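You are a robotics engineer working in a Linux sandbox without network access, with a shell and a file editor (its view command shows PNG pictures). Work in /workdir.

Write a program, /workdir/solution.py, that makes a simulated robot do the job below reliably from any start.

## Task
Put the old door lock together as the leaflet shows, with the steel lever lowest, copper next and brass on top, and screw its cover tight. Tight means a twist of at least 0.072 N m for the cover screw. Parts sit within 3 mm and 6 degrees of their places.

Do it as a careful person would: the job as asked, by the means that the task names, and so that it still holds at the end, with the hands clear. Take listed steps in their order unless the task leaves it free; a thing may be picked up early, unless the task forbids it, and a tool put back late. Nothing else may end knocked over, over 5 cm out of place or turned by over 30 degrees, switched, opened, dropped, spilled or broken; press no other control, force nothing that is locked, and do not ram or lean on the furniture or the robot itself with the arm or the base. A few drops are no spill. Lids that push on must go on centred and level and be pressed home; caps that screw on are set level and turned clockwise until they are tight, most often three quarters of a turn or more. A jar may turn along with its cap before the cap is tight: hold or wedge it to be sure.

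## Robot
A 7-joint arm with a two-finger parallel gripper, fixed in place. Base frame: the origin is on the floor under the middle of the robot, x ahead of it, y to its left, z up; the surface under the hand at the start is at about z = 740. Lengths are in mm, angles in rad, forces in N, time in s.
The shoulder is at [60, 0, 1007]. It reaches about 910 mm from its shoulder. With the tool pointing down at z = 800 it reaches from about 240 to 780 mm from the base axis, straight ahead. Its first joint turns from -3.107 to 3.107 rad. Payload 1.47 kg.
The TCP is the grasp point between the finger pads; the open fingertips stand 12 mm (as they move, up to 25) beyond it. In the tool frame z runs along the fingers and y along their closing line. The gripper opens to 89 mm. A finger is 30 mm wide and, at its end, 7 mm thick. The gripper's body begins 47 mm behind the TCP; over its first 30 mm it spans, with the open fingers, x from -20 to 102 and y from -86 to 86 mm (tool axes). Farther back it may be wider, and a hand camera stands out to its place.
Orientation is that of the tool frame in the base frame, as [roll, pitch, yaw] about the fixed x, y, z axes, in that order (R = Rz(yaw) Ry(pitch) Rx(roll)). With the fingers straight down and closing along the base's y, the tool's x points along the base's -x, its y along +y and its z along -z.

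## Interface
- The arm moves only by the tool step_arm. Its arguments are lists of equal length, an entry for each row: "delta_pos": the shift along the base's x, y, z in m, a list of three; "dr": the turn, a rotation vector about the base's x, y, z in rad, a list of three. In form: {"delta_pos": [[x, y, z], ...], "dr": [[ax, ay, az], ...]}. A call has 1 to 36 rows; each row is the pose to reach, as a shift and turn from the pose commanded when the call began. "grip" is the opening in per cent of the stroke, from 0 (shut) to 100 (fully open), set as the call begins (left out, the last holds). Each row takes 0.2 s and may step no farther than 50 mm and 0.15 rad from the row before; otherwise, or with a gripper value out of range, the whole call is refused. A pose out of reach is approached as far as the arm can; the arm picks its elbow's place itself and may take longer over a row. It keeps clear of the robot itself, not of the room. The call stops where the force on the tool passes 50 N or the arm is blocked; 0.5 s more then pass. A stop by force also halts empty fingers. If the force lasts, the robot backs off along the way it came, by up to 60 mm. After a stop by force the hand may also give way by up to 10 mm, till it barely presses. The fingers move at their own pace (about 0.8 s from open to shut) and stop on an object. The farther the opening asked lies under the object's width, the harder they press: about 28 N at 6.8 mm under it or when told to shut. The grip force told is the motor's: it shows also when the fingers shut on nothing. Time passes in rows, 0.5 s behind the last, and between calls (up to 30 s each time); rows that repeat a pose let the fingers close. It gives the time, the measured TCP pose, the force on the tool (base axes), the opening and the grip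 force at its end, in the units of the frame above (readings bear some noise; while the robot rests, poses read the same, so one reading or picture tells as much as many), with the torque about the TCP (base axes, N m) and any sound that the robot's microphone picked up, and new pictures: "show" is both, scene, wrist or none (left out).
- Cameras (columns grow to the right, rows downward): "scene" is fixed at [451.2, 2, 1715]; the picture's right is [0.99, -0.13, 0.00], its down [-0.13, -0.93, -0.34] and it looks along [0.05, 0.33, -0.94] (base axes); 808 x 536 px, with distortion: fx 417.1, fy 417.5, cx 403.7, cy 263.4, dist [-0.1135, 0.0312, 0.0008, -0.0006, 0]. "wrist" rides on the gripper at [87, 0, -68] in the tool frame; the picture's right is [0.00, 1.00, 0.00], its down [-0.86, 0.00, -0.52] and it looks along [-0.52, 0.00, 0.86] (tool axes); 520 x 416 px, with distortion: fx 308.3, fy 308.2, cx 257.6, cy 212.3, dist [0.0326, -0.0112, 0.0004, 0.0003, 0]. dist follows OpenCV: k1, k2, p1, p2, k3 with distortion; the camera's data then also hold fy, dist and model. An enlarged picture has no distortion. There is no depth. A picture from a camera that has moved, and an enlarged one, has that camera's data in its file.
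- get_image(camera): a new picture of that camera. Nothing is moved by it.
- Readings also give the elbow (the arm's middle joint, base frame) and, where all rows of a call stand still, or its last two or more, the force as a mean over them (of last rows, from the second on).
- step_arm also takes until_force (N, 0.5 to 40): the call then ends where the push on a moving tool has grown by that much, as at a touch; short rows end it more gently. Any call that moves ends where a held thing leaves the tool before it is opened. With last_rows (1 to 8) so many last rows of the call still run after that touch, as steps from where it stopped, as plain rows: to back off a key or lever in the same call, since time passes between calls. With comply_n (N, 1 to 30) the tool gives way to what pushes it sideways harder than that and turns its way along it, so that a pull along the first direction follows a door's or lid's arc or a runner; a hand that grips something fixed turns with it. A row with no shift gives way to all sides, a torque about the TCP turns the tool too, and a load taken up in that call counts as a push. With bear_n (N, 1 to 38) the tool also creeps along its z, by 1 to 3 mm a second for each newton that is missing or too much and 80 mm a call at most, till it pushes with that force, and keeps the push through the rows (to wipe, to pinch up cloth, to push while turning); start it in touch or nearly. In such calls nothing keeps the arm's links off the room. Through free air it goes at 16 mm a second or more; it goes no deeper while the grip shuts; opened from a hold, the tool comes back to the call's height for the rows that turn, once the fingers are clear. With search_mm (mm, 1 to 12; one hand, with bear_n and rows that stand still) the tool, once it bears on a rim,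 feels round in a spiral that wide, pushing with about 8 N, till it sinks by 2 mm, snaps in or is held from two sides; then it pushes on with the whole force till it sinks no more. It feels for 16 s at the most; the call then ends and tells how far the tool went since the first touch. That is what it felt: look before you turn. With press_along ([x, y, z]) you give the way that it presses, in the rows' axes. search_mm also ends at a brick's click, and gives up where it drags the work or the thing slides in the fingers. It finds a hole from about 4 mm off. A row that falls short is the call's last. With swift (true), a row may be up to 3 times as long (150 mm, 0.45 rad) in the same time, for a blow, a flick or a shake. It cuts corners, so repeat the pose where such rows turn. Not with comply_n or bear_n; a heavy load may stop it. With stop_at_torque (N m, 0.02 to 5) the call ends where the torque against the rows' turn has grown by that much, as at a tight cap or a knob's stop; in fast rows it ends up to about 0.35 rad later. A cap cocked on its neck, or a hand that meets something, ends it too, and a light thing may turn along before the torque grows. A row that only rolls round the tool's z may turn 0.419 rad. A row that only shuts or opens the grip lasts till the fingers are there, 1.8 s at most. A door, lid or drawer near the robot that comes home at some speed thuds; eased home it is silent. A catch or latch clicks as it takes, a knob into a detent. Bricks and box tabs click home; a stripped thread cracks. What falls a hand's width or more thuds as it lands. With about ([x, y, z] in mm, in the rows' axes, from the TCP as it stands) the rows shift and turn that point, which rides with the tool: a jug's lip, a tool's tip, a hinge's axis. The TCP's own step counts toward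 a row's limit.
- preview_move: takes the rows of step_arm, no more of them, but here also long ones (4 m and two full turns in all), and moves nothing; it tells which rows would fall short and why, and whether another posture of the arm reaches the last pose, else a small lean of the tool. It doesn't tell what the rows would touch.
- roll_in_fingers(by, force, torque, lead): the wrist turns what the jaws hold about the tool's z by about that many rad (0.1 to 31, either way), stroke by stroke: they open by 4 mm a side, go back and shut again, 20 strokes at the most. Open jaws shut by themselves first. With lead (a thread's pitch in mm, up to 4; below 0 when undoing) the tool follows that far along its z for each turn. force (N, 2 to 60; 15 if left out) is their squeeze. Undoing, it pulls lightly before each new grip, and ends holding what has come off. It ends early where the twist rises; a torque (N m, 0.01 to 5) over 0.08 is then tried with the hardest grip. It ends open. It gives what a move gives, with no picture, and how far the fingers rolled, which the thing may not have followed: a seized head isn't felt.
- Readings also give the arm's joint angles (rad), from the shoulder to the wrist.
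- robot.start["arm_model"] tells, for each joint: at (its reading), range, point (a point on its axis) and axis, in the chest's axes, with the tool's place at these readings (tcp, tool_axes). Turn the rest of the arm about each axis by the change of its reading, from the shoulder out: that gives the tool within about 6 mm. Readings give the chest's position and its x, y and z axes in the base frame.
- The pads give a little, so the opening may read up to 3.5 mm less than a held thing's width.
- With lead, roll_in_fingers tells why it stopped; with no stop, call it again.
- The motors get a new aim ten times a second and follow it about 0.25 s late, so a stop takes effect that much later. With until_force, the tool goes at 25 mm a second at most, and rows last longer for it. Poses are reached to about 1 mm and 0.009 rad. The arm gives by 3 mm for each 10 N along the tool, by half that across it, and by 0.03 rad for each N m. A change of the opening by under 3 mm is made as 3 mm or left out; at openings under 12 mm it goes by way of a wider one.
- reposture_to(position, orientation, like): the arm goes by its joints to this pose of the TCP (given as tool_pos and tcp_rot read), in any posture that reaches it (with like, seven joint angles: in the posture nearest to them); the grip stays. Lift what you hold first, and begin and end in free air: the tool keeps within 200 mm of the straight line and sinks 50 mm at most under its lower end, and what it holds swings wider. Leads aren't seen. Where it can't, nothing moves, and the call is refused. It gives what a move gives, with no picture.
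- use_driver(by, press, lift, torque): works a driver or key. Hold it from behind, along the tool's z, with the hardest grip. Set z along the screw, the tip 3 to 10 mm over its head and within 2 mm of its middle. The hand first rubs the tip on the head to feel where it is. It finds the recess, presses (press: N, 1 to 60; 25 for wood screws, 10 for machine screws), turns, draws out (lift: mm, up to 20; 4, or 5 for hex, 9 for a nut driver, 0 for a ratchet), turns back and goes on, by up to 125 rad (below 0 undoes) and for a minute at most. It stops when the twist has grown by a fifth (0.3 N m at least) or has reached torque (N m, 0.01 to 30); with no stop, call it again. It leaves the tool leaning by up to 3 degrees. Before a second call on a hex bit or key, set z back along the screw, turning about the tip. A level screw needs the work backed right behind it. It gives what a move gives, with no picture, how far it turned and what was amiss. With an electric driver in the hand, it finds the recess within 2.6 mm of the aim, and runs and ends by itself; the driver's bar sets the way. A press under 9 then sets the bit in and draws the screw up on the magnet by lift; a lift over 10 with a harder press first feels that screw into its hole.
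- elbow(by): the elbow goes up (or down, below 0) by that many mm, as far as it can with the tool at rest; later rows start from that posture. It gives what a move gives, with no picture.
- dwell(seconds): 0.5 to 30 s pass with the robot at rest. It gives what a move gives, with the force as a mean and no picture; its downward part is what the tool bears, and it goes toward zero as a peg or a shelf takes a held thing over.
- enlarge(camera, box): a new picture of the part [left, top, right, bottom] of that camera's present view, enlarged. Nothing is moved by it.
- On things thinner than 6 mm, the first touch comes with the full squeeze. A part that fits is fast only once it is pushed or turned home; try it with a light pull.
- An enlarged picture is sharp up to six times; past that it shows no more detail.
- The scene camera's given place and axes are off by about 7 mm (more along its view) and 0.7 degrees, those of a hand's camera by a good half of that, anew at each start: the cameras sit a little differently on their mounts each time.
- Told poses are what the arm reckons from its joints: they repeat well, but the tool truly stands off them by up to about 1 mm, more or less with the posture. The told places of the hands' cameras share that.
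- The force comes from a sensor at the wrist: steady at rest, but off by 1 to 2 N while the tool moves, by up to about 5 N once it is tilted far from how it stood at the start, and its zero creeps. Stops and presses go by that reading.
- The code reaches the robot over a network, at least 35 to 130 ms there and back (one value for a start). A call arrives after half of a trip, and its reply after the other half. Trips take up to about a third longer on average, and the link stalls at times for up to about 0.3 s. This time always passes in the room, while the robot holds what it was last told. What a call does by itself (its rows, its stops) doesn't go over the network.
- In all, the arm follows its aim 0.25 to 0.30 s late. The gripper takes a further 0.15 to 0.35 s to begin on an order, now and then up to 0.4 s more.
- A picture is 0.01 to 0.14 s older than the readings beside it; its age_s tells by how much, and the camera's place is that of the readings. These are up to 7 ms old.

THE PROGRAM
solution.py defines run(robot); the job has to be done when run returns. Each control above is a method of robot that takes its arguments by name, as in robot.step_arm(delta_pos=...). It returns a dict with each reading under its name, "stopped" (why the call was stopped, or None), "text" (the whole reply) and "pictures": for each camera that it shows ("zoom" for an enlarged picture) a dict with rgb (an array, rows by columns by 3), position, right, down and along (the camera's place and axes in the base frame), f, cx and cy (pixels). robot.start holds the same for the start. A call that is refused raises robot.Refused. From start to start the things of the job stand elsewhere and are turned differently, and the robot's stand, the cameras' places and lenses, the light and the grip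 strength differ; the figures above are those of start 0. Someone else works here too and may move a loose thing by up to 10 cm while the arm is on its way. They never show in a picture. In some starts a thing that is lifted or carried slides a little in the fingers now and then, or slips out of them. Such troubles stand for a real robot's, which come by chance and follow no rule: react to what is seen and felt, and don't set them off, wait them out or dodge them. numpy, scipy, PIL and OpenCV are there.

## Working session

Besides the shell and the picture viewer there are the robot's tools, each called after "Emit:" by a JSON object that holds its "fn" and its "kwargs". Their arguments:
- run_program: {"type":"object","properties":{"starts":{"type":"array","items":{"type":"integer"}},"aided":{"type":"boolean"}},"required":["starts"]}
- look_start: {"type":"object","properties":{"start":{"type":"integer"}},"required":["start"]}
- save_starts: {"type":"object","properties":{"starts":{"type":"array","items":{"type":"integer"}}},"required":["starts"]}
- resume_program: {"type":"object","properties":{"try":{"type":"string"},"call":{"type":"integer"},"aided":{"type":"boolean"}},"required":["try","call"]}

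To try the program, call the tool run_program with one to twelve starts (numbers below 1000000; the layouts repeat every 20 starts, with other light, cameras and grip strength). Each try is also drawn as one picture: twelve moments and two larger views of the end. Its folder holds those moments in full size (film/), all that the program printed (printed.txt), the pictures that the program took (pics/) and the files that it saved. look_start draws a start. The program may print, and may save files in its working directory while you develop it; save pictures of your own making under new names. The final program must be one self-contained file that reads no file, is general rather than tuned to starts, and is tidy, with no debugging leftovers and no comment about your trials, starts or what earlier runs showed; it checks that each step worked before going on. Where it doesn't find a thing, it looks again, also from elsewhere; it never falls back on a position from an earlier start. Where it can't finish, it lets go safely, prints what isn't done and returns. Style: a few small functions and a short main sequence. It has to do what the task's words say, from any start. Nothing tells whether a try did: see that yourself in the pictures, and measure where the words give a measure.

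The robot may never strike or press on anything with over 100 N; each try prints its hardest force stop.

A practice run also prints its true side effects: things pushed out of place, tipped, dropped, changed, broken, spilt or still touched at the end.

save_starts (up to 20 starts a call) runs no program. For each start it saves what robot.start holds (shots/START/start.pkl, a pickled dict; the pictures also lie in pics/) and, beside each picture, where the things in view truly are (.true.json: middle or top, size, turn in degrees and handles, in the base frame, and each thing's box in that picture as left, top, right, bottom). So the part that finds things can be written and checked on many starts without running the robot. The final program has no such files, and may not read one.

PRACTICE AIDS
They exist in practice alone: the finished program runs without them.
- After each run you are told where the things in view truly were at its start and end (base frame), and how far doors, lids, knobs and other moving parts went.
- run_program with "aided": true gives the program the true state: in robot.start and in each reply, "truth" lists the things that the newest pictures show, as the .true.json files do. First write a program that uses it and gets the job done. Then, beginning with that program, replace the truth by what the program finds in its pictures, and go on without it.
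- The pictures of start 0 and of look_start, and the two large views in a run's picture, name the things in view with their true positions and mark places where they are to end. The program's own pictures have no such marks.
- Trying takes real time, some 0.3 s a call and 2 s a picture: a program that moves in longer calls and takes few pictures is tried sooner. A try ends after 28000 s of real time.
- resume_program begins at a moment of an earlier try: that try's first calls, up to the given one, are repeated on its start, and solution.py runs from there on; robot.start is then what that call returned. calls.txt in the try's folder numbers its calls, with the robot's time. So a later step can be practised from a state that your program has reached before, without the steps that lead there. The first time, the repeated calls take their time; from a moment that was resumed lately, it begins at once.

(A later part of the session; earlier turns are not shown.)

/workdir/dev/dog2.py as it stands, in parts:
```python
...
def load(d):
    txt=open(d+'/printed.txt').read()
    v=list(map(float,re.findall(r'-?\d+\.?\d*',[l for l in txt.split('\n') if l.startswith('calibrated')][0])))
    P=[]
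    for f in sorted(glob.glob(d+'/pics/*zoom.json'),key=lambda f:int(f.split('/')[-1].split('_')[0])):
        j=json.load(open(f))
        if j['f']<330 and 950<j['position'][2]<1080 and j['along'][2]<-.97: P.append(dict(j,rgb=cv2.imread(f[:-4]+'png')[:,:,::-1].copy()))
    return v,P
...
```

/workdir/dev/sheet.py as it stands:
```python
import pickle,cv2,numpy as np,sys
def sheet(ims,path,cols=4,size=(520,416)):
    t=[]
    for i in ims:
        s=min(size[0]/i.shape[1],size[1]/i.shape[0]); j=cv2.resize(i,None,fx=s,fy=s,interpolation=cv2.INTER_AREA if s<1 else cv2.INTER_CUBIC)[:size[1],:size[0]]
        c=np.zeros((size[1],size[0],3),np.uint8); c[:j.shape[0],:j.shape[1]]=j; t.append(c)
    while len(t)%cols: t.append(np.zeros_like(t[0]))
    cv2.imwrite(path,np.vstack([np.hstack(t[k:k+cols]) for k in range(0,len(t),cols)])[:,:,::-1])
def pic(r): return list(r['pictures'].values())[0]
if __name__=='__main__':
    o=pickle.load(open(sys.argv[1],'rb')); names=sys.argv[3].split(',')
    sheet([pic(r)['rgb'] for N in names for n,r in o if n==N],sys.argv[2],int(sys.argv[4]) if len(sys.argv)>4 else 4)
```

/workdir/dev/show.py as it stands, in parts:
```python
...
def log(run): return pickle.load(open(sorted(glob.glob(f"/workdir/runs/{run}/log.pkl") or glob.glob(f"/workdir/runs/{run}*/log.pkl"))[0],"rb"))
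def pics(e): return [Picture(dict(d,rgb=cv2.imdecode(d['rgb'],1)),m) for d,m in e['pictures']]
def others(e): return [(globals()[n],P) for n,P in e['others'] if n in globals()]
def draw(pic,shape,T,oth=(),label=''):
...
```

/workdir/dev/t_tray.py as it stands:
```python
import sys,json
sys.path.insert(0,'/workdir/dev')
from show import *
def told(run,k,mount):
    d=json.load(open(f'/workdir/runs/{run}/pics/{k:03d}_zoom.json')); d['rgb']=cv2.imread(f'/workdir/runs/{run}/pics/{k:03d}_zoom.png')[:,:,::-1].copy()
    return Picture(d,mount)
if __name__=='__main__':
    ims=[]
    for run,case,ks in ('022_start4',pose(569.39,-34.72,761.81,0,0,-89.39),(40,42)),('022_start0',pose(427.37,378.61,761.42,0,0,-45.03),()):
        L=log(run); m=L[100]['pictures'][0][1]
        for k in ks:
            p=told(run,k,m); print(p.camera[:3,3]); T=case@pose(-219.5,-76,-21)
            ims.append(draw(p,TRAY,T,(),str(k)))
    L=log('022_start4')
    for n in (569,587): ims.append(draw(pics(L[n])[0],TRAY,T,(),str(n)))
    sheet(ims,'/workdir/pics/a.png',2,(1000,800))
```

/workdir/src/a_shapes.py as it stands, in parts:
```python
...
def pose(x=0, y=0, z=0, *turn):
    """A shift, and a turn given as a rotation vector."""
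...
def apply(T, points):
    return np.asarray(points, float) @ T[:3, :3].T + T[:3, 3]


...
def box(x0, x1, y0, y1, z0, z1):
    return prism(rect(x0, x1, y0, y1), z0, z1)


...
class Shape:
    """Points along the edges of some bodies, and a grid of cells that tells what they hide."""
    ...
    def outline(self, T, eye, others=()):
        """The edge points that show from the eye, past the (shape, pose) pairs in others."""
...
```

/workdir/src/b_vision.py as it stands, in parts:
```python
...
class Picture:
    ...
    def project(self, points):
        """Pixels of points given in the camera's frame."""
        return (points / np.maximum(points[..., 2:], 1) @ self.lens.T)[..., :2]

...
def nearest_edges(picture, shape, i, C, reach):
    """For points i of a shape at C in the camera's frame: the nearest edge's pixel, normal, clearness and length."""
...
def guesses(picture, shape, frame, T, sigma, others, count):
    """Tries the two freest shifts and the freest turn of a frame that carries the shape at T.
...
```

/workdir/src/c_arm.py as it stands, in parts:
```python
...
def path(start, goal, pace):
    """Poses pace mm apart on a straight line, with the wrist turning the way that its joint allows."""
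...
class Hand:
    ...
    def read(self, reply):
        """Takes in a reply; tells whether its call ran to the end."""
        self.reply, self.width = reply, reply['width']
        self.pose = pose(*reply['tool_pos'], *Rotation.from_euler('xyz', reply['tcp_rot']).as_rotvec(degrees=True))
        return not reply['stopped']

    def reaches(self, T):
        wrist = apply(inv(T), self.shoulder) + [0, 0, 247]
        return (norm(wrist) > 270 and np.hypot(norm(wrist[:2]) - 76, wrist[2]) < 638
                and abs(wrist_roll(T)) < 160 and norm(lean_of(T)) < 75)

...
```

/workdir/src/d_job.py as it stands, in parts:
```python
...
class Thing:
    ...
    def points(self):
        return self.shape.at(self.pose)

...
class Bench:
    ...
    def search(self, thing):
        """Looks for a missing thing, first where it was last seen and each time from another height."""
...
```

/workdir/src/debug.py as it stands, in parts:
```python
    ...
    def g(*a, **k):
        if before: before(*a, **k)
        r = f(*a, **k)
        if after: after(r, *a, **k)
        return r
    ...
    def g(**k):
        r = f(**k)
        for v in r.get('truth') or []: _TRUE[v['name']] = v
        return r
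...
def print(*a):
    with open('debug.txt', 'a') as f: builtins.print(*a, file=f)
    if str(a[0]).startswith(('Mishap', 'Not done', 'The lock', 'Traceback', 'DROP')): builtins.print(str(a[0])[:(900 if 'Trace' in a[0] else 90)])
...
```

View /workdir/pics/a.png

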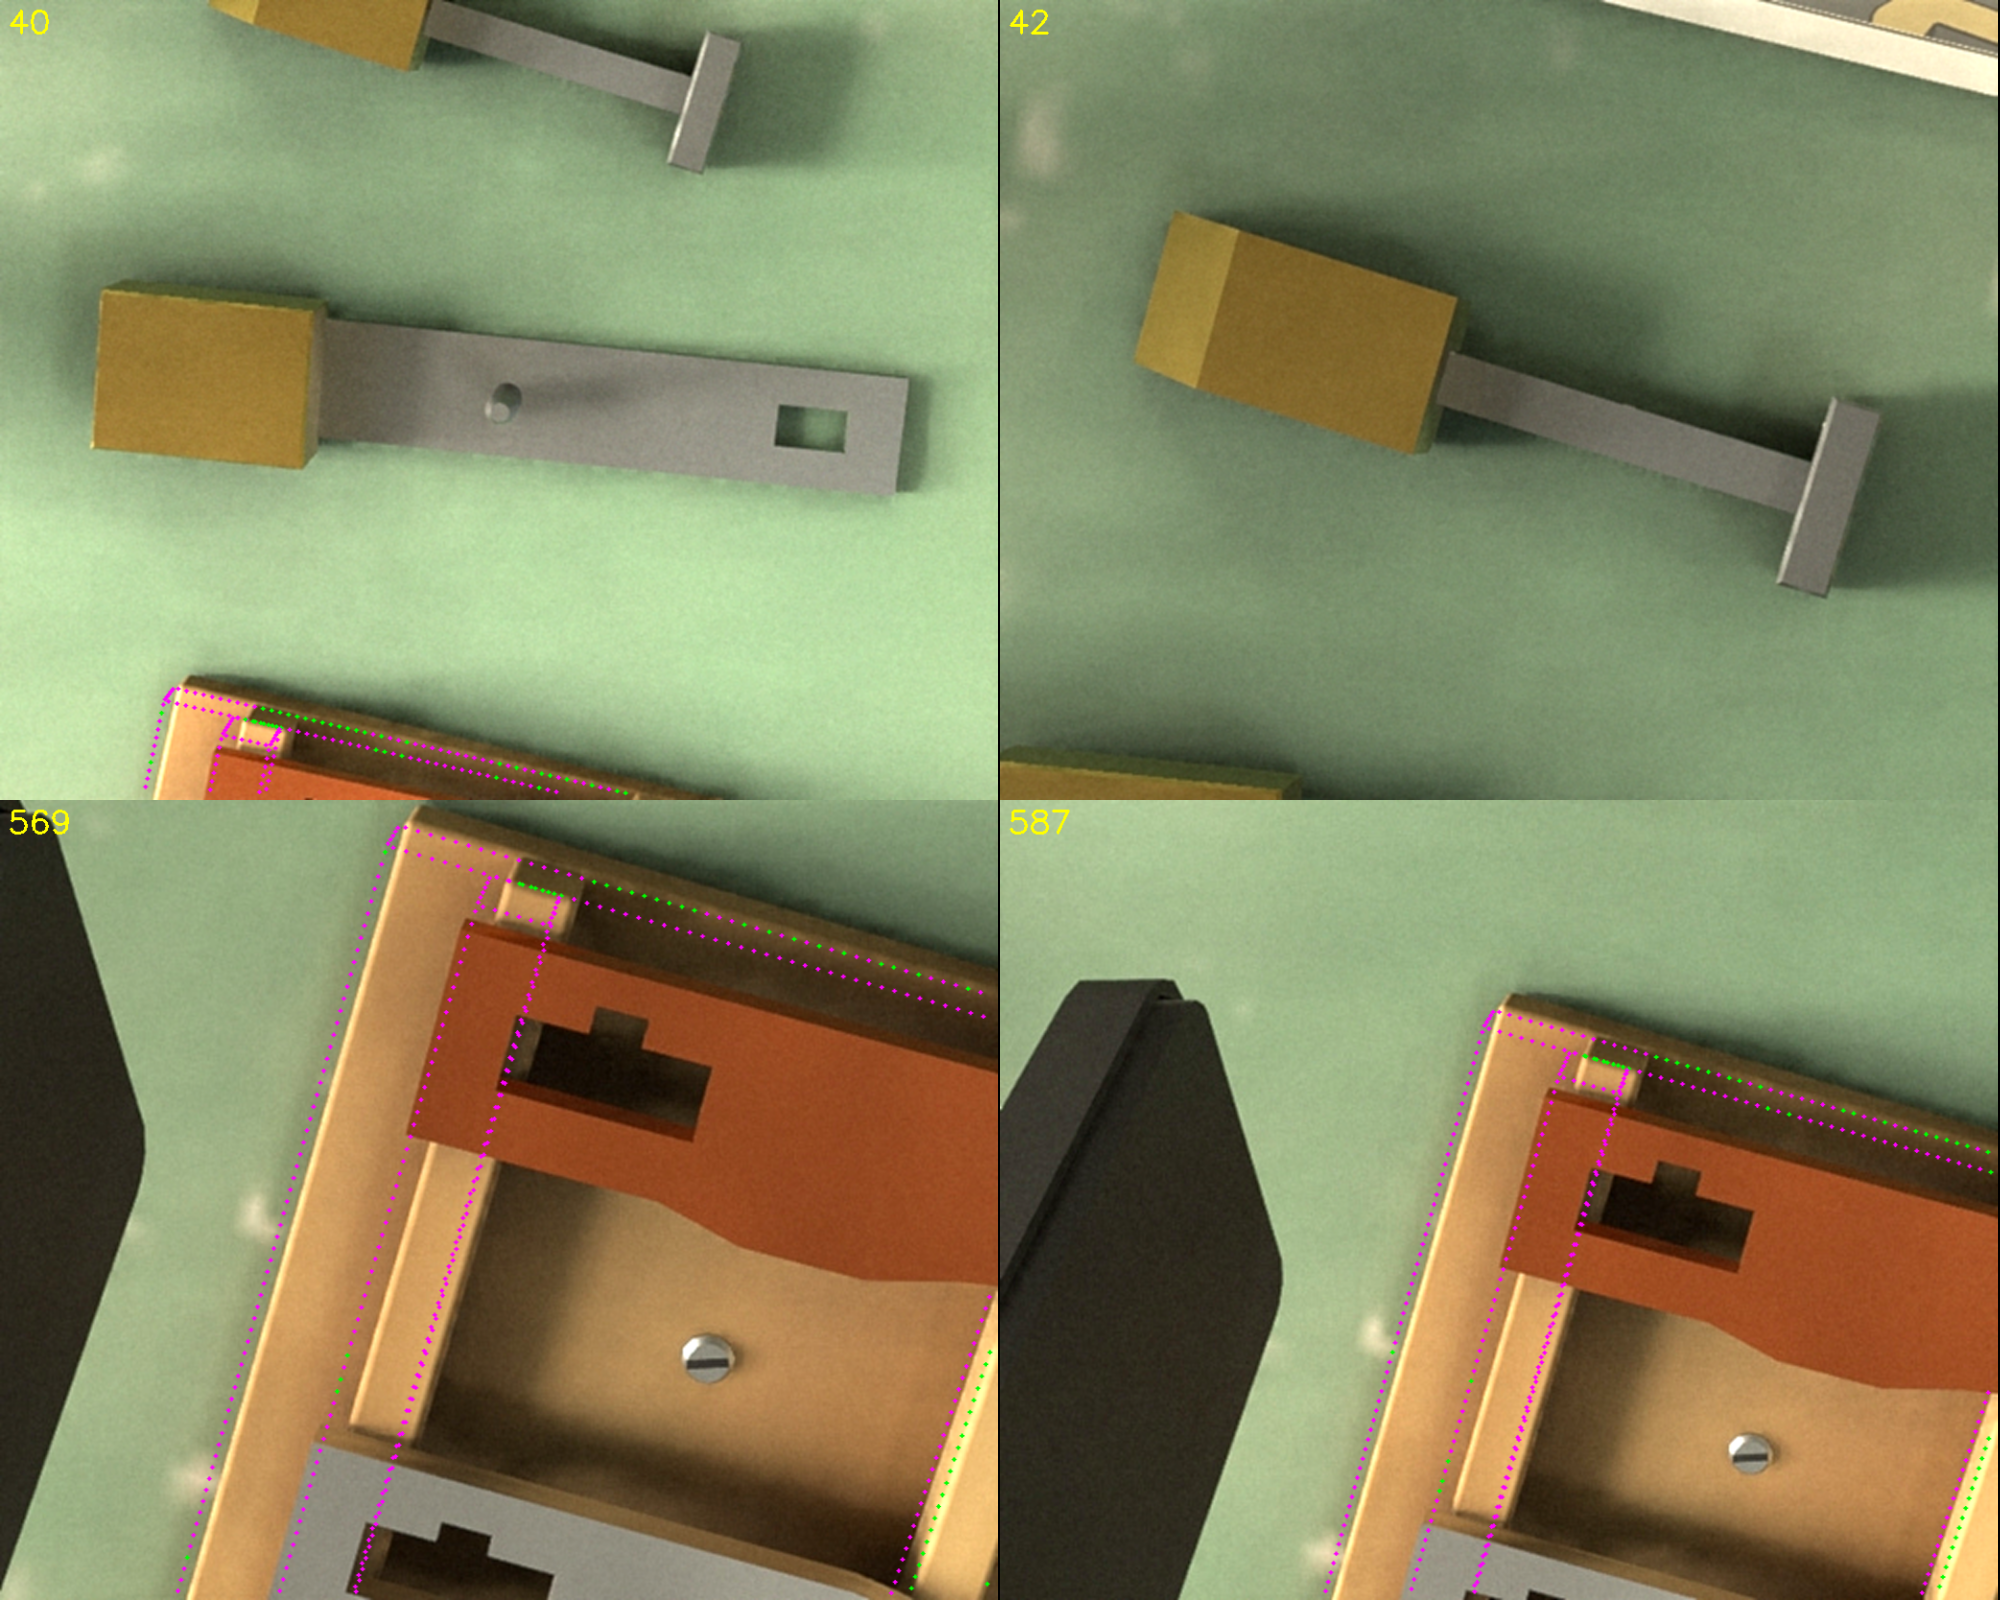

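```bash
cd /workdir; cat > dev/pfit.py <<'E'
"""fit the measures of a shape to logged pictures"""
import sys
sys.path.insert(0,'/workdir/dev')
from show import *
from t_tray import told
def pfit(make,p,groups,reaches=(2,2,1,1,.6,.6,.4,.3,.3,.25),psig=1.5):
    """groups: [T, pictures, others, sigma]"""
    names=list(p); n=len(names); x=np.zeros(n+6*len(groups)); sig=np.r_[[psig]*n,np.concatenate([np.maximum(g[3],1e-3) for g in groups])]
    def shp(x): return make(**{k:p[k]+x[j] for j,k in enumerate(names)})
    for reach in reaches:
        S=shp(x); dP=[]
        for j in range(n):
            for e in (1e-3,-1e-3):
                y=x.copy(); y[j]+=e; Q=shp(y)
                if len(Q.points)==len(S.points): dP.append((Q.points-S.points)/e); break
            else: dP.append(0*S.points)
        H=np.diag(sig**-2.); g=-x/sig**2; st=[]; ims=[]
        for k,(T,P,oth,_) in enumerate(groups):
            F=pose(*apply(T,S.middle*0+groups[k][4]) if len(groups[k])>4 else T[:3,3]); a=n+6*k
            W=lambda v:F@pose(*v)@inv(F)@T
            for pic in P:
                i=pic.outline(S,W(x[a:a+6]),oth); C=lambda v:inv(pic.camera)@W(v)
                edge,across,clear,length=nearest_edges(pic,S,i,C(x[a:a+6]),reach)
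                r=lambda v,Pt:((pic.project(apply(C(v),Pt))-edge)*across).sum(1)
                r0=r(x[a:a+6],S.points[i])
                J=np.array([(r(x[a:a+6],S.points[i]+.01*d[i])-r0)/.01 for d in dP]+[(r(x[a:a+6]+d,S.points[i])-r0)/.01 for d in np.eye(6)*.01]).T
                cols=list(range(n))+list(range(a,a+6)); w=clear*length/(10*np.maximum(reach,norm(across,axis=1))**2)
                H[np.ix_(cols,cols)]+=J.T@(J*w[:,None]); g[cols]-=J.T@(w*r0); st.append(round(float(clear@length/length.sum()),2))
                if reach==reaches[-1]: ims.append(draw(pic,S,W(x[a:a+6]),oth,str(st[-1])))
        x+=np.linalg.solve(H,g)
    sd=np.sqrt(np.diag(inv(H)))
    print(st); print(', '.join(f'{k}={p[k]+x[j]:.2f}(±{sd[j]:.2f})' for j,k in enumerate(names))); print(x[n:].reshape(-1,6))
    return ims
E
cat > dev/p_tray.py <<'E'
from pfit import *
def make(w,l,h,a,b,t,e): return Shape([box(-w,w,-l,l,0,h),box(-b,-a,-e,e,h,t),box(a,b,-e,e,h,t)])
G=[]
for run,case in ('022_start4',pose(569.39,-34.72,761.81,0,0,-89.39)),('022_start0',pose(427.37,378.61,761.42,0,0,-45.03)):
    L=log(run); m=L[100]['pictures'][0][1]
    import json,glob
    fs=[int(f[-13:-10]) for f in sorted(glob.glob(f'/workdir/runs/{run}/pics/0*_zoom.json')) if abs(json.load(open(f))['f']-308)<25]
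    P=[told(run,k,m) for k in fs]; T=case@pose(-219.5,-76,-21)
    P=[(k,p) for k,p in zip(fs,P) if norm((p.camera-T)[:2,3])<40]; print([k for k,p in P])
    lev={}
    for e in L[:110]:
        if e['shape'].startswith('LEVER') and e['fit']>.6: lev[tuple((e['R'][:2,3]/20).round())]=(globals()[e['shape']],e['R']); last=e
    close=[pics(e)[0] for e in L[:110] if e['shape'].startswith('LEVER') and e['fit']>.6][::6]
    print(len(lev),len(close))
    G.append([T,[p for k,p in P]+close[:2],list(lev.values()),[3,3,0,0,0,1]])
ims=pfit(make,dict(w=48,l=82,h=6,a=27,b=35,t=14,e=80),G)
sheet(ims,'/workdir/pics/a.png',3,(660,528))
E
cd dev; python3 p_tray.py
```

```text
[50]
3 2
[47]
3 2
[0.65, 0.13, 0.51, 0.64, 0.58, 0.58]
w=50.09(±0.07), l=80.29(±0.06), h=4.98(±0.27), a=29.09(±0.05), b=36.53(±0.08), t=15.15(±0.41), e=79.33(±0.15)
[[ 2.97  1.28  0.   -0.   -0.    0.19]
 [ 0.82  1.35 -0.   -0.    0.    0.01]]
```

View /workdir/pics/a.png

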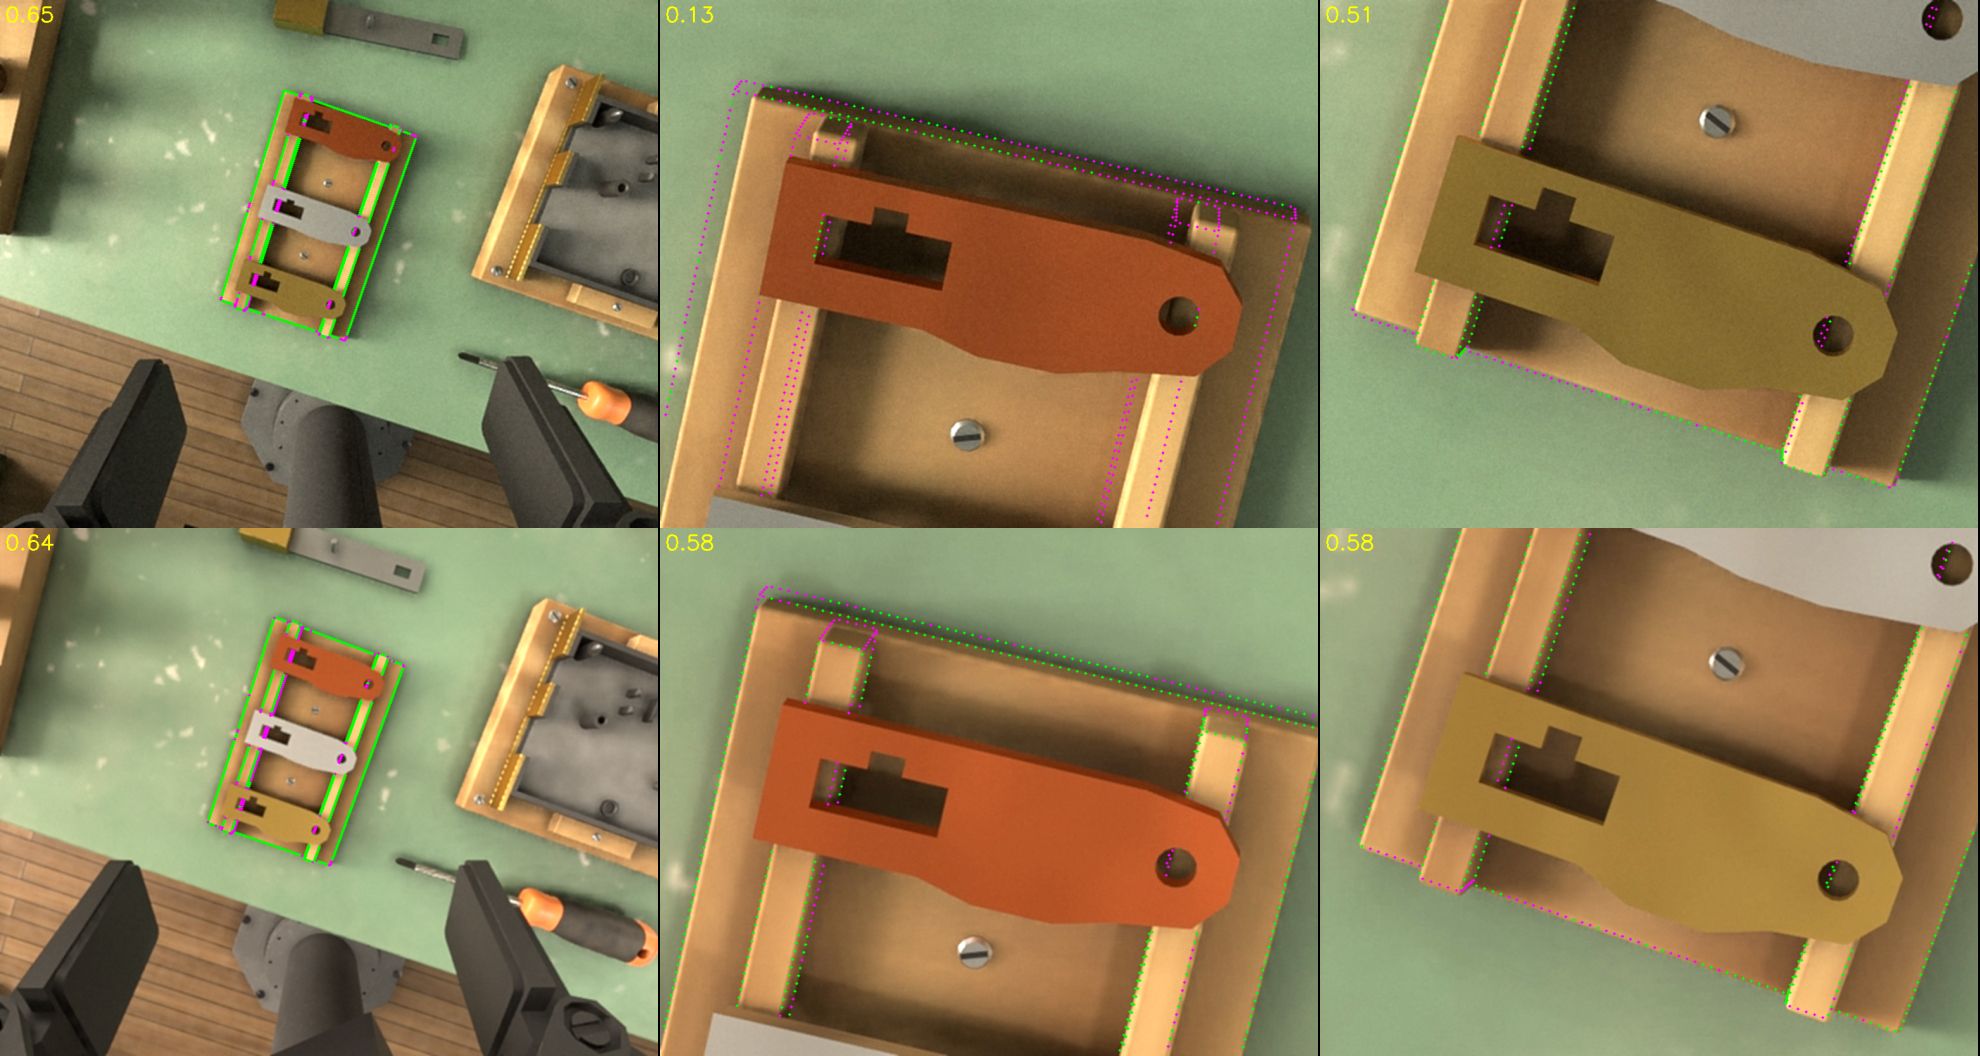

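```bash
cd /workdir; cat > dev/t_tray2.py <<'E'
from pfit import *
import json,glob,re
T1=Shape([box(-50,50,-80,80,0,5),box(-37,-29,-80,80,5,14),box(29,37,-80,80,5,14)])
T2=Shape([box(-50,50,-80,80,0,5)])
for run in ['022_start4','022_start0']+[f.split('/')[-1] for f in sorted(glob.glob('/workdir/runs/018_*'))]:
    try: txt=open(f'/workdir/runs/{run}/debug.txt').read()
    except Exception: txt=open(f'/workdir/runs/{run}/printed.txt').read()
    m=re.search(r'calibrated \[(.*?)\] (\S+) \[(.*?)\] \[(.*?)\]',txt)
    if not m: continue
    case=pose(*map(float,m[1].split()),0,0,float(m[2])); mount=pose(*map(float,m[3].split()),*map(float,m[4].split()))
    spot=case@pose(-210,-70,-21)
    for f in sorted(glob.glob(f'/workdir/runs/{run}/pics/0*_zoom.json')):
        d=json.load(open(f))
        if abs(d['f']-308)<25 and norm(np.array(d['position'][:2])-spot[:2,3])<30:
            p=told(run,int(f[-13:-10]),mount)
            print(run,[[(round(float(s),2),*map(int,x[[0,1,5]])) for s,x in guesses(p,S,spot,spot,np.array([75,60,.1,.1,.1,1e3]),(),3)[0]] for S in (T1,T2)]); break
E
cd dev; python3 t_tray2.py
```

```text
022_start4 [[(0.13, -11, -3, 0), (0.13, -11, 0, -180), (0.13, -11, -31, -180)], [(0.25, -11, -3, -180), (0.24, -11, -3, 0), (0.17, 164, 74, -180)]]
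022_start0 [[(0.14, -11, -3, -180), (0.12, -11, -7, 0), (0.12, -11, -35, -180)], [(0.26, -11, -3, 0), (0.26, -11, -3, -180), (0.21, -11, 62, 4)]]
018_start22 [[(0.13, -11, 0, -180), (0.13, -11, -7, 0), (0.12, 70, 31, -180)], [(0.26, -11, -3, -180), (0.24, -11, -3, 0), (0.22, -11, 31, 0)]]
018_start23 [[(0.15, -11, -3, -180), (0.13, -11, -3, 0), (0.12, -11, 31, 0)], [(0.2, -11, -3, -180), (0.19, -11, -3, 0), (0.15, 121, -86, -92)]]
018_start25 [[(0.15, -11, -3, -180), (0.13, -11, -7, 0), (0.12, -11, -39, -180)], [(0.23, -11, -7, -180), (0.22, -11, -3, 0), (0.18, -11, 19, -180)]]
018_start26 [[(0.15, -11, -7, 0), (0.13, -11, -3, -180), (0.12, -11, 27, 0)], [(0.25, -11, -7, -180), (0.25, -11, -7, 0), (0.18, -11, 31, 0)]]
018_start27 [[(0.13, -11, -3, -180), (0.12, -11, -3, 0), (0.11, -11, -39, -180)], [(0.22, -11, -3, -180), (0.21, -7, -3, 0), (0.15, 19, -39, 92)]]
018_start31 [[(0.13, -11, -3, -180), (0.12, -11, -7, 0), (0.1, -11, 27, 0)], [(0.21, -11, -3, -180), (0.2, -7, -3, 0), (0.19, -7, 27, 4)]]
018_start34 [[(0.13, -11, 0, -180), (0.11, -11, -7, 0), (0.11, 148, 74, -180)], [(0.25, -11, -3, -180), (0.24, -7, -3, 0), (0.18, 19, -39, -92)]]
018_start35 [[(0.13, -11, -3, -180), (0.12, 148, 74, -180), (0.11, -11, -39, -180)], [(0.24, -3, -3, -180), (0.22, -7, -3, 0), (0.19, -7, 35, 4)]]
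018_start36 [[(0.15, -11, 0, -180), (0.14, -11, -3, 0), (0.12, -11, -35, -180)], [(0.26, -11, -3, -180), (0.26, -11, -3, 0), (0.19, 19, -39, 87)]]
018_start37 [[(0.19, -11, -3, -180), (0.16, -11, -3, 0), (0.15, -11, -23, -180)], [(0.23, 15, -86, 92), (0.23, 15, -86, -87), (0.22, -11, -54, 0)]]
018_start38 [[(0.17, -11, 0, -180), (0.14, -11, -35, -180), (0.14, -11, -3, 0)], [(0.22, -7, 31, 4), (0.22, -7, 31, -175), (0.22, -7, -3, -180)]]
018_start39 [[(0.13, -11, -3, -180), (0.11, -11, -7, 0), (0.11, -11, 31, 0)], [(0.22, -7, -3, -180), (0.22, -7, 31, -180), (0.21, -7, 31, 0)]]
```

```bash
cd /workdir; grep -n "LATCH fit 0.[4-9]" runs/022_start4/debug.txt | awk '{print $2,$5,$7,$8,$9,$10}' | sed -n '1,140p' | tr '\n' ';' | cut -c1-5000
```

```text
[46] 0.84 [-245. 126. -13.] moved;[48] 0.86 [-245. 126. -13.] moved;[437] 0.74 [-244. 127. -13.] moved;[438] 0.75 [-245. 126. -13.] moved;[439] 0.68 [-245. 126. 27.] moved;[440] 0.74 [-243. 126. 20.] moved;[441] 0.75 [-243. 126. 20.] moved;[442] 0.71 [-245. 126. 26.] moved;[443] 0.70 [-245. 126. 26.] moved;[444] 0.57 [-191. 145. -13.] moved;[446] 0.69 [-191. 145. -14.] moved;[452] 0.69 [-191. 145. -14.] moved;[453] 0.44 [-191. 143. -14.] moved;[458] 0.44 [-191. 145. -14.] moved;[467] 0.44 [-189. 144. -8.] moved;[473] 0.40 [-190. 143. -8.] moved;[474] 0.46 [-191. 145. -14.] moved;[475] 0.45 [-191. 145. -14.] moved;[483] 0.45 [-191. 145. -14.] moved;[499] 0.46 [-191. 145. -14.] moved;[500] 0.45 [-191. 145. -14.] moved;[502] 0.40 [-191. 145. -13.] moved;[505] 0.43 [-191. 145. -14.] moved;[506] 0.42 [-191. 144. -14.] moved;[507] 0.45 [-191. 145. -14.] moved;[512] 0.42 [-191. 145. -14.] moved;[513] 0.47 [-191. 143. -14.] moved;[516] 0.42 [-190. 145. -11.] moved;[521] 0.44 [-191. 143. -14.] moved;[523] 0.40 [-191. 144. -14.] moved;[526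] 0.41 [-191. 144. -14.] moved;[527] 0.60 [-191. 143. -14.] moved;[528] 0.58 [-191. 143. -14.] moved;[529] 0.68 [-191. 143. 25.] moved;[530] 0.70 [-191. 144. 24.] moved;[531] 0.70 [-191. 144. 24.] moved;[532] 0.68 [-191. 143. 25.] moved;[533] 0.68 [-191. 143. 25.] moved;[543] 0.50 [-239. 183. -13.] moved;[544] 0.62 [-241. 183. -12.] moved;[546] 0.40 [-233. 179. -15.] moved;[565] 0.47 [-254. -19. 9.] moved;[569] 0.48 [-254. -19. 9.] moved;[574] 0.42 [-241. 98. -12.] moved;[578] 0.48 [-241. 98. -12.] moved;[581] 0.43 [-257. -24. -10.] moved;[582] 0.42 [-258. -30. -11.] moved;[587] 0.41 [-257. -24. -10.] moved;[601] 0.49 [-240. 99. -7.] moved;[605] 0.50 [-239. 99. -6.] moved;[610] 0.42 [-240. 99. -6.] moved;[614] 0.48 [-240. 99. -6.] moved;[629] 0.53 [-216. 181. -10.] moved;[632] 0.42 [-215. 176. -13.] moved;[659] 0.40 [-225. -123. -11.] moved;[716] 0.43 [ 37. 182. -14.];[719] 0.67 [ 25. 177. -12.];[720] 0.67 [ 37. 181. -10.];[722] 0.82 [ 25. 177. -12.];[730] 0.55 [ 23. 181. -20.];[731] 0.57 [ 21. 181. -23.];[760] 0.41 [ 33. 184. -12.];[795] 0.49 [ 36. 180. -11.];[796] 0.51 [ 36. 180. -11.];[801] 0.46 [-235. 181. -10.] moved;[803] 0.43 [-235. 176. -12.] moved;[816] 0.57 [-241. 184. -13.] moved;[819] 0.42 [-235. 181. -11.] moved;[823] 0.43 [-235. 176. -12.] moved;[838] 0.44 [-230. 181. -10.] moved;[840] 0.41 [-235. 176. -12.] moved;[846] 0.40 [-254. -19. 10.] moved;[850] 0.41 [-254. -19. 11.] moved;[855] 0.78 [-229. 182. -12.] moved;[858] 0.61 [-234. 181. -11.] moved;[859] 0.79 [-229. 182. -12.] moved;[864] 0.43 [-240. 97. -12.] moved;[868] 0.44 [-240. 97. -12.] moved;[882] 0.43 [-240. 97. -12.] moved;[886] 0.44 [-240. 97. -12.] moved;[887] 0.44 [-78. 45. 33.] moved;[888] 0.40 [-77. 45. 31.] moved;[890] 0.40 [-76. 44. 29.] moved;[895] 0.46 [-78. 45. 34.] moved;[959] 0.47 [ 77.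 191. 25.];[960] 0.45 [ 73. 191. 27.];[961] 0.52 [ 71. 191. 26.];[962] 0.43 [ 72. 191. 27.];[963] 0.55 [ 71. 175. 31.];[965] 0.42 [ 83. 188. 27.];[966] 0.55 [ 67. 175. 23.];[967] 0.59 [ 71. 175. 30.];[1036] 0.51 [180. 58. -11.] moved;[1044] 0.60 [183. 20. 6.] moved;[1047] 0.56 [177. 21. 7.] moved;[1048] 0.62 [183. 20. 6.] moved;[1054] 0.65 [247. 21. 8.] moved;[1055] 0.67 [245. 21. 8.] moved;[1057] 0.69 [245. 21. 8.] moved;[1080] 0.63 [242. 21. 7.] moved;[1083] 0.66 [245. 21. 8.] moved;[1084] 0.63 [242. 21. 7.] moved;[1090] 0.50 [ 64. -75. 19.];[1091] 0.51 [ 65. -75. 19.];[1093] 0.53 [ 66. -75. 19.];[1099] 0.46 [ 79. -75. 31.];[1100] 0.43 [ 70. -75. 34.];[1102] 0.50 [ 76. -75. 32.];[1117] 0.52 [ 58. -74. 5.];[1118] 0.54 [ 50. -74. 11.];[1120] 0.56 [ 50. -74. 11.];[1126] 0.43 [ 89. -74. -8.];[1129] 0.43 [ 89. -74. -8.];[1160] 0.41 [ 77. 189. 20.];[1161] 0.43 [ 85. 189. 18.];[1162] 0.43 [ 84. 189. 19.];[1170] 0.43 [ 84. 189. 16.];[1177] 0.40 [ 84. 189. 21.];[1178] 0.41 [ 84. 189. 23.];[1185] 0.45 [ 84. 189. 18.];[1186] 0.45 [ 84. 189. 17.];[1187] 0.42 [ 90. 189. 17.];[1188] 0.45 [ 84. 189. 17.];[1189] 0.41 [ 90. 189. 17.];[1191] 0.41 [ 90. 180. 14.];[1193] 0.44 [ 84. 189. 14.];[1194] 0.45 [ 83. 189. 14.];[1196] 0.41 [ 86. 195. 12.];[1200] 0.43 [ 86. 189. 19.];[1201] 0.42 [ 84. 189. 19.];[1202] 0.42 [ 83. 189. 20.];[1205] 0.41 [ 81. 180. 15.];[1212] 0.44 [ 89. 180. -11.];[1218] 0.43 [ 2. 181. 34.];[1219] 0.50 [ -5. 198. 25.];[1220] 0.41 [ 2. 181. 31.];[1221] 0.45 [ -4. 181. 33.];[1222] 0.47 [ -4. 181. 33.];[1228] 0.44 [ 0. 181. 12.];[1229] 0.40 [ 14. 181. 11.];
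```

```bash
cd /workdir; for r in runs/015_* runs/018_*; do echo "$r: $(grep -h -E '^(Mishap|Not done|The lock)' $r/printed.txt | cut -c1-75 | uniq -c | tr -s ' ' | tr '\n' '|' | cut -c1-600)"; done
```

```text
runs/015_start1:  3 Mishap with the screw: stopped in row 3: the held thing left the tool; the | 1 The lock is put together; its screw held 0.26 N m.|
runs/015_start10:  1 Mishap with the latch bolt: it was no longer where it had been seen| 1 Mishap with the screw: stopped in row 4: the held thing left the tool; the | 2 Mishap with the screw: stopped in row 3: the held thing left the tool; the | 1 Mishap with the screw: stopped in row 3: the force on the tool passed its l| 1 Mishap with the screw: stopped in row 9: the held thing left the tool; the | 3 Mishap with the screwdriver: stopped in row 2: the arm was blocked (arm nea| 1 Mishap with the screwdriver: it is not in the fingers| 1 Mishap with the screwdriver: it was no longer where it had been seen| 1 Th
runs/015_start11:  1 Mishap with the hub: it was no longer where it had been seen| 1 Mishap with the screwdriver: stopped in row 1: the arm was blocked (arm nea| 1 Mishap with the screwdriver: stopped in row 2: the arm was blocked (arm nea| 3 Mishap with the screwdriver: stopped in row 1: the arm was blocked (arm nea| 1 Mishap with the screwdriver: stopped in row 2: the arm was blocked (arm nea| 1 Not done: screw, rose, knob, key; the screwdriver could not be handled|
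runs/015_start12:  1 Mishap with the screw: stopped in row 3: the held thing left the tool; the | 1 Mishap with the screw: stopped in row 4: the held thing left the tool; the | 1 Mishap with the screw: stopped in row 3: the held thing left the tool; the | 2 Mishap with the screw: stopped in row 6: the held thing left the tool; the | 1 Mishap with the rose: stopped in row 12: the held thing left the tool; the | 1 Mishap with the rose: it was no longer where it had been seen| 1 The lock is put together; its screw held 0.26 N m.|
runs/015_start13:  1 Mishap with the brass lever: it is not in the fingers| 1 Mishap with the brass lever: it was no longer where it had been seen| 1 Mishap with the screwdriver: stopped in row 5: the held thing left the tool| 1 Mishap with the screwdriver: it was no longer where it had been seen| 1 Mishap with the screwdriver: the fingers did not shut on it| 1 The lock is put together; its screw held 0.19 N m.|
runs/015_start2:  1 Mishap with the brass lever: it is not in the fingers| 1 Mishap with the brass lever: it was no longer where it had been seen| 1 Mishap with the screw: stopped in row 3: the held thing left the tool; the | 1 Mishap with the screw: stopped in row 5: the held thing left the tool; the | 1 Mishap with the screw: stopped in row 4: the held thing left the tool; the | 1 Mishap with the screw: stopped in row 5: the held thing left the tool; the | 1 Mishap with the screw: stopped in row 6: the held thing left the tool; the | 1 Mishap with the screw: stopped in row 2: the held thing left the tool; th
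runs/015_start3:  5 Mishap with the dead bolt: it was not found| 1 Mishap with the screw: stopped in row 6: the held thing left the tool; the | 1 Mishap with the screw: stopped in row 8: the held thing left the tool; the | 1 Mishap with the screw: stopped in row 4: the held thing left the tool; the | 1 Mishap with the screw: stopped in row 3: the held thing left the tool; the | 1 Mishap with the screw: stopped in row 4: the held thing left the tool; the | 1 Mishap with the screw: stopped in row 3: the held thing left the tool; the | 1 Not done: screw, rose, knob, key; the screw could not be handled|
runs/015_start5:  6 Mishap with the screwdriver: stopped in row 2: the arm was blocked (arm nea| 1 Not done: screw, rose, knob, key; the screwdriver could not be handled|
runs/015_start6:  1 Mishap with the screw: stopped in row 5: the held thing left the tool; the | 2 Mishap with the screw: stopped in row 6: the held thing left the tool; the | 2 Mishap with the screw: stopped in row 3: the held thing left the tool; the | 1 Mishap with the screw: stopped in row 4: the held thing left the tool; the | 1 Not done: screw, rose, knob, key; the screw could not be handled|
runs/015_start7:  4 Mishap with the screwdriver: stopped in row 2: the arm was blocked (arm nea| 1 Mishap with the screwdriver: stopped in row 1: the arm was blocked (arm nea| 1 Mishap with the screwdriver: stopped in row 2: the arm was blocked (arm nea| 1 Not done: screw, rose, knob, key; the screwdriver could not be handled|
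runs/015_start8:  1 The lock is put together; its screw held 0.21 N m.|
runs/015_start9:  1 Mishap with the latch bolt: it is not in the fingers| 1 Mishap with the latch bolt: it was no longer where it had been seen| 2 Mishap with the screw: stopped in row 3: the held thing left the tool; the | 1 Mishap with the screwdriver: stopped in row 8: the held thing left the tool| 1 Mishap with the screwdriver: it was no longer where it had been seen| 1 The lock is put together; its screw held 0.22 N m.|
runs/018_start22:  1 The lock is put together; its screw held 0.24 N m.|
runs/018_start23:  1 The lock is put together; its screw held 0.17 N m.|
runs/018_start25:  1 The lock is put together; its screw held 0.20 N m.|
runs/018_start26:  1 Mishap with the hub: it was no longer where it had been seen| 1 The lock is put together; its screw held 0.33 N m.|
runs/018_start27:  1 The lock is put together; its screw held 0.18 N m.|
runs/018_start31:  1 Mishap with the rose: it is not in the fingers| 1 The lock is put together; its screw held 0.18 N m.|
runs/018_start34:  1 The lock is put together; its screw held 0.20 N m.|
runs/018_start35:  1 Mishap with the hub: stopped in row 9: the held thing left the tool; the co| 1 Mishap with the hub: it was no longer where it had been seen| 1 Mishap with the steel lever: stopped in row 3: the held thing left the tool| 1 Mishap with the steel lever: it was no longer where it had been seen| 6 Mishap with the steel lever: it is out of reach| 1 Not done: steel lever, copper lever, brass lever, cover, screw, rose, knob,|
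runs/018_start36:  8 Mishap with the screwdriver: there is no room for the fingers| 1 Not done: screw, rose, knob, key; the screwdriver could not be handled|
runs/018_start37:  1 Mishap with the hub: it was no longer where it had been seen| 1 The lock is put together; its screw held 0.18 N m.|
runs/018_start38:  1 The lock is put together; its screw held 0.20 N m.|
runs/018_start39:  1 Mishap with the latch bolt: stopped in row 8: the held thing left the tool;| 1 Mishap with the steel lever: stopped in row 9: the held thing left the tool| 1 Mishap with the brass lever: it is not in the fingers| 1 Mishap with the knob: it is not in the fingers| 7 Mishap with the knob: it was no longer where it had been seen| 1 Not done: knob, key; the knob could not be handled|
```

```bash
cd /workdir; grep -n "DROP\|inspected" runs/022_start*/debug.txt | cut -c1-200 | sed 's/array//g; s/  */ /g' | head -40; grep -n -A12 "== pick key" runs/018_start22/*.txt | grep KEY | head -8;  grep -n -A12 "== put key" runs/018_start22/*.txt | grep KEY | head -4; grep -n -A12 "== put knob" runs/018_start22/*.txt | grep KNOB | head -4
```

```text
runs/022_start0/debug.txt:233:DROP hub onto side [-0.89 0.45 0. ]
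runs/022_start0/debug.txt:360: inspected hub (([584.7, 405.4, 750.1]), 'z axis', ([0., 0., 1.]), 17, 'log', 226) [([585.0, 405.0, 750.0], 17.0, 'tilt', 0, [740.0, 759.0])]
runs/022_start0/debug.txt:384:DROP dead bolt onto side [ 0. 0. -1.]
runs/022_start0/debug.txt:513: inspected dead bolt (([274.7, 568.8, 748.3]), 'z axis', ([ 0., -0., 1.]), -48, 'log', 334) [([275.0, 569.0, 748.0], -48.0, 'tilt', 0, [740.0, 755.0])]
runs/022_start0/debug.txt:537:DROP latch bolt onto side [0. 1. 0.]
runs/022_start0/debug.txt:576:DROP steel lever onto side [ 0. 0. -1.]
runs/022_start0/debug.txt:678: inspected steel lever (([185.7, 512.8, 753.5]), 'z axis', ([ 0.19, -0.2 , -0.96]), -51, 'log', 441) [([186.0, 513.0, 753.0], -51.0, 'tilt', 164, [740.0, 766.0
runs/022_start0/debug.txt:780: inspected steel lever (([174.6, 517.8, 751.9]), 'z axis', ([-0.16, 0.16, 0.97]), -45, 'log', 513) [([175.0, 518.0, 751.0], -45.0, 'tilt', 13, [740.0, 761.0]
runs/022_start0/debug.txt:826:DROP brass lever onto side [ 0. 0. -1.]
runs/022_start0/debug.txt:928: inspected brass lever (([188.6, 425.9, 754.8]), 'z axis', ([ 0.1 , -0.11, -0.99]), -58, 'log', 613) [([189.0, 426.0, 754.0], -58.0, 'tilt', 171, [746.0, 761.0
runs/022_start0/debug.txt:1030: inspected brass lever (([151.2, 412.3, 746.9]), 'z axis', ([ 0.08, 0.07, -0.99]), -128, 'log', 685) [([152.0, 413.0, 746.0], -128.0, 'tilt', 174, [740.0, 75
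runs/022_start0/debug.txt:1135: inspected brass lever (([145.1, 478.8, 752.8]), 'z axis', ([-0.17, 0.18, 0.97]), -71, 'log', 761) [([145.0, 479.0, 752.0], -71.0, 'tilt', 15, [740.0, 764.0
runs/022_start0/debug.txt:1181:DROP rose onto side [ 0. 0. -1.]
runs/022_start4/debug.txt:214:DROP hub onto side [ 0. 0. -1.]
runs/022_start4/debug.txt:342: inspected hub (([ 700.1, -229.2, 751.8]), 'z axis', ([0., 0., 1.]), 85, 'log', 214) [([702.0, -229.0, 750.0], -95.0, 'tilt', 0, [740.0, 759.0])]
runs/022_start4/debug.txt:366:DROP dead bolt onto side [0. 1. 0.]
runs/022_start4/debug.txt:489: inspected dead bolt (([620.2, 244.2, 758.3]), 'z axis', ([-0.97, 0.19, 0.13]), -101, 'log', 318) [([623.0, 246.0, 752.0], -102.0, 'tilt', 90, [737.0, 767.0]
runs/022_start4/debug.txt:631: inspected dead bolt (([612.2, 251.9, 749.8]), 'z axis', ([-0., 0., 1.]), 140, 'log', 422) [([613.0, 253.0, 748.0], 139.0, 'tilt', 0, [740.0, 755.0])]
runs/022_start4/debug.txt:655:DROP latch bolt onto side [ 0. 0. -1.]
runs/022_start4/debug.txt:778: inspected latch bolt (([710.9, 158.2, 748. ]), 'z axis', ([-0., 0., -1.]), -97, 'log', 526) [([712.0, 158.0, 747.0], -98.0, 'tilt', 180, [740.0, 755.0])]
runs/022_start4/debug.txt:1143: inspected latch bolt None [([665.0, 207.0, 750.0], -153.0, 'tilt', 90, [738.0, 762.0])]
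runs/022_start4/debug.txt:1708: inspected latch bolt (([ 750.1, -122.7, 775.6]), 'z axis', ([ 1. , 0.02, -0.05]), 91, 'log', 1212) [([665.0, 207.0, 750.0], -153.0, 'tilt', 90, [738.0, 76
runs/022_start4/debug.txt:2266: inspected latch bolt None [([665.0, 207.0, 750.0], -153.0, 'tilt', 90, [738.0, 762.0])]
runs/022_start4/debug.txt:2269:DROP steel lever onto side [ 0. 0. -1.]
runs/022_start4/debug.txt:2371: inspected steel lever (([485.6, 167.8, 757.9]), 'z axis', ([ 0.03, -0.14, -0.99]), -105, 'log', 1692) [([486.0, 168.0, 754.0], -106.0, 'tilt', 171, [746.0, 7
runs/022_start4/debug.txt:2473: inspected steel lever (([476.7, 166.2, 757. ]), 'z axis', ([0.05, 0.17, 0.98]), -128, 'log', 1764) [([477.0, 166.0, 755.0], -129.0, 'tilt', 10, [746.0, 763.0
runs/022_start4/debug.txt:2579: inspected steel lever (([495.1, 185.3, 758.9]), 'z axis', ([-0.05, -0. , 1. ]), -109, 'log', 1837) [([496.0, 185.0, 755.0], -110.0, 'tilt', 0, [754.0, 757
runs/022_start4/debug.txt:2626:DROP brass lever onto side [ 0. 0. -1.]
runs/022_start4/debug.txt:2728: inspected brass lever (([426.6, 165.6, 760.1]), 'z axis', ([ 0.05, -0.21, -0.98]), -100, 'log', 1937) [([427.0, 167.0, 754.0], -101.0, 'tilt', 171, [746.0, 7
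runs/022_start4/debug.txt:2841: inspected brass lever (([431.9, 161.5, 754.5]), 'z axis', ([0.02, 0.16, 0.99]), -93, 'log', 2018) [([433.0, 162.0, 754.0], -94.0, 'tilt', 10, [746.0, 763.0])
runs/022_start4/debug.txt:2887:DROP rose onto side [ 0. 0. -1.]
runs/022_start4/debug.txt:2988: inspected rose (([ 721.2, -231.6, 744.6]), 'z axis', ([ 0., 0., -1.]), -167, 'log', 2118) [([723.0, -231.0, 744.0], 65.0, 'tilt', 180, [740.0, 749.0])]
runs/022_start4/debug.txt:3089: inspected rose (([ 729.6, -231.7, 744.8]), 'z axis', ([ 0., 0., -1.]), -76, 'log', 2190) [([723.0, -231.0, 784.0], 65.0, 'tilt', 180, [779.0, 788.0])]
runs/022_start4/debug.txt:3189: inspected rose (([ 731.6, -232.2, 744.7]), 'z axis', ([ 0., 0., -1.]), -129, 'log', 2262) [([733.0, -232.0, 744.0], -136.0, 'tilt', 180, [740.0, 749.0])]
runs/022_start4/debug.txt:3289: inspected rose (([ 671.9, -268.9, 746.3]), 'z axis', ([-0., -0., 1.]), -62, 'log', 2334) [([674.0, -269.0, 744.0], 3.0, 'tilt', 0, [740.0, 749.0])]
runs/018_start22/printed.txt-470-      [226] KEY fit 0.74 at [221.  39.  16.] moved [-1.54  0.5   0.04] [0.   0.01 0.18] 0.2s
runs/018_start22/printed.txt-471-      [227] KEY fit 0.78 at [221.  39.  16.] moved [0.08 0.03 0.1 ] [0.   0.01 0.04] 0.1s
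runs/018_start22/printed.txt-473-      [228] KEY fit 0.68 at [220.  41.  56.] moved [-0.18  0.62 -0.09] [ 0.12  2.54 -0.  ] 0.3s
runs/018_start22/printed.txt-474-      [229] KEY fit 0.69 at [220.  41.  56.] moved [ 0.02  0.19 -0.03] [-0.51  0.06 -0.38] 0.1s
runs/018_start22/printed.txt-475-      [230] KEY fit 0.69 at [220.  41.  56.] moved [-0.28  0.79 -0.03] [-0.37  0.16 -0.45] 0.1s
runs/018_start22/printed.txt-478-      [231] KEY fit 0.63 at [  5. -42.  59.] moved [ 0.39 -0.06 -0.33] [-0.04 -0.11  0.34] 0.3s
runs/018_start22/printed.txt-479-      [232] KEY fit 0.58 at [  5. -42.  59.] moved [0.03 0.   0.  ] [ 0.   -0.02 -0.01] 0.1s
runs/018_start22/printed.txt-480-      [233] KEY fit 0.63 at [  4. -42.  60.] moved [ 0.14 -0.07  0.01] [-0.05 -0.11  0.31] 0.1s
runs/018_start22/printed.txt-478-      [231] KEY fit 0.63 at [  5. -42.  59.] moved [ 0.39 -0.06 -0.33] [-0.04 -0.11  0.34] 0.3s
runs/018_start22/printed.txt-479-      [232] KEY fit 0.58 at [  5. -42.  59.] moved [0.03 0.   0.  ] [ 0.   -0.02 -0.01] 0.1s
runs/018_start22/printed.txt-480-      [233] KEY fit 0.63 at [  4. -42.  60.] moved [ 0.14 -0.07  0.01] [-0.05 -0.11  0.31] 0.1s
runs/018_start22/printed.txt-485-      [235] KEY fit 0.71 at [  4. -42.  33.] moved [-0.34  0.29 -0.26] [ 0.08 -0.02 -0.  ] 0.1s
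runs/018_start22/printed.txt-460-      [221] KNOB fit 0.45 at [32. 30. 76.] moved [-0.15  0.04  0.57] [ 0.34 -0.23 -0.21] 0.3s
runs/018_start22/printed.txt-461-      [222] KNOB fit 0.45 at [32. 30. 76.] moved [-0.   -0.03  0.01] [-0.11 -0.06 -0.06] 0.2s
runs/018_start22/printed.txt-462-      [223] KNOB fit 0.44 at [32. 30. 75.] moved [-0.15 -0.17  0.39] [ 0.17 -0.25 -0.16] 0.1s
runs/018_start22/printed.txt-467-      [225] KNOB fit 0.56 at [33. 30. 41.] moved [0.39 0.54 0.18] [0.18 0.02 0.23] 0.2s
```

```bash
cd /workdir; cat > dev/mix.py <<'E'
"""mix.py cols RUN:n,n RUN:n ... : overlays from several runs"""
from show import *
ims=[]
for a in sys.argv[2:]:
    run,ns=a.split(':'); L=log(run)
    for n in eval('['+ns+']'):
        e=L[n]; ims.append(draw(pics(e)[-1],globals()[e['shape']],e['R'],others(e),f"{n} {e['shape']} {e['fit']:.2f}"))
cols=int(sys.argv[1]); w=min(1040,2000//cols)
sheet(ims,'/workdir/pics/a.png',cols,(w,w*4//5))
E
cd dev; python3 mix.py 3 022_start4:452,526,318,1212 018_start22:227,230,233,223,218
```

```text
(no output)
```

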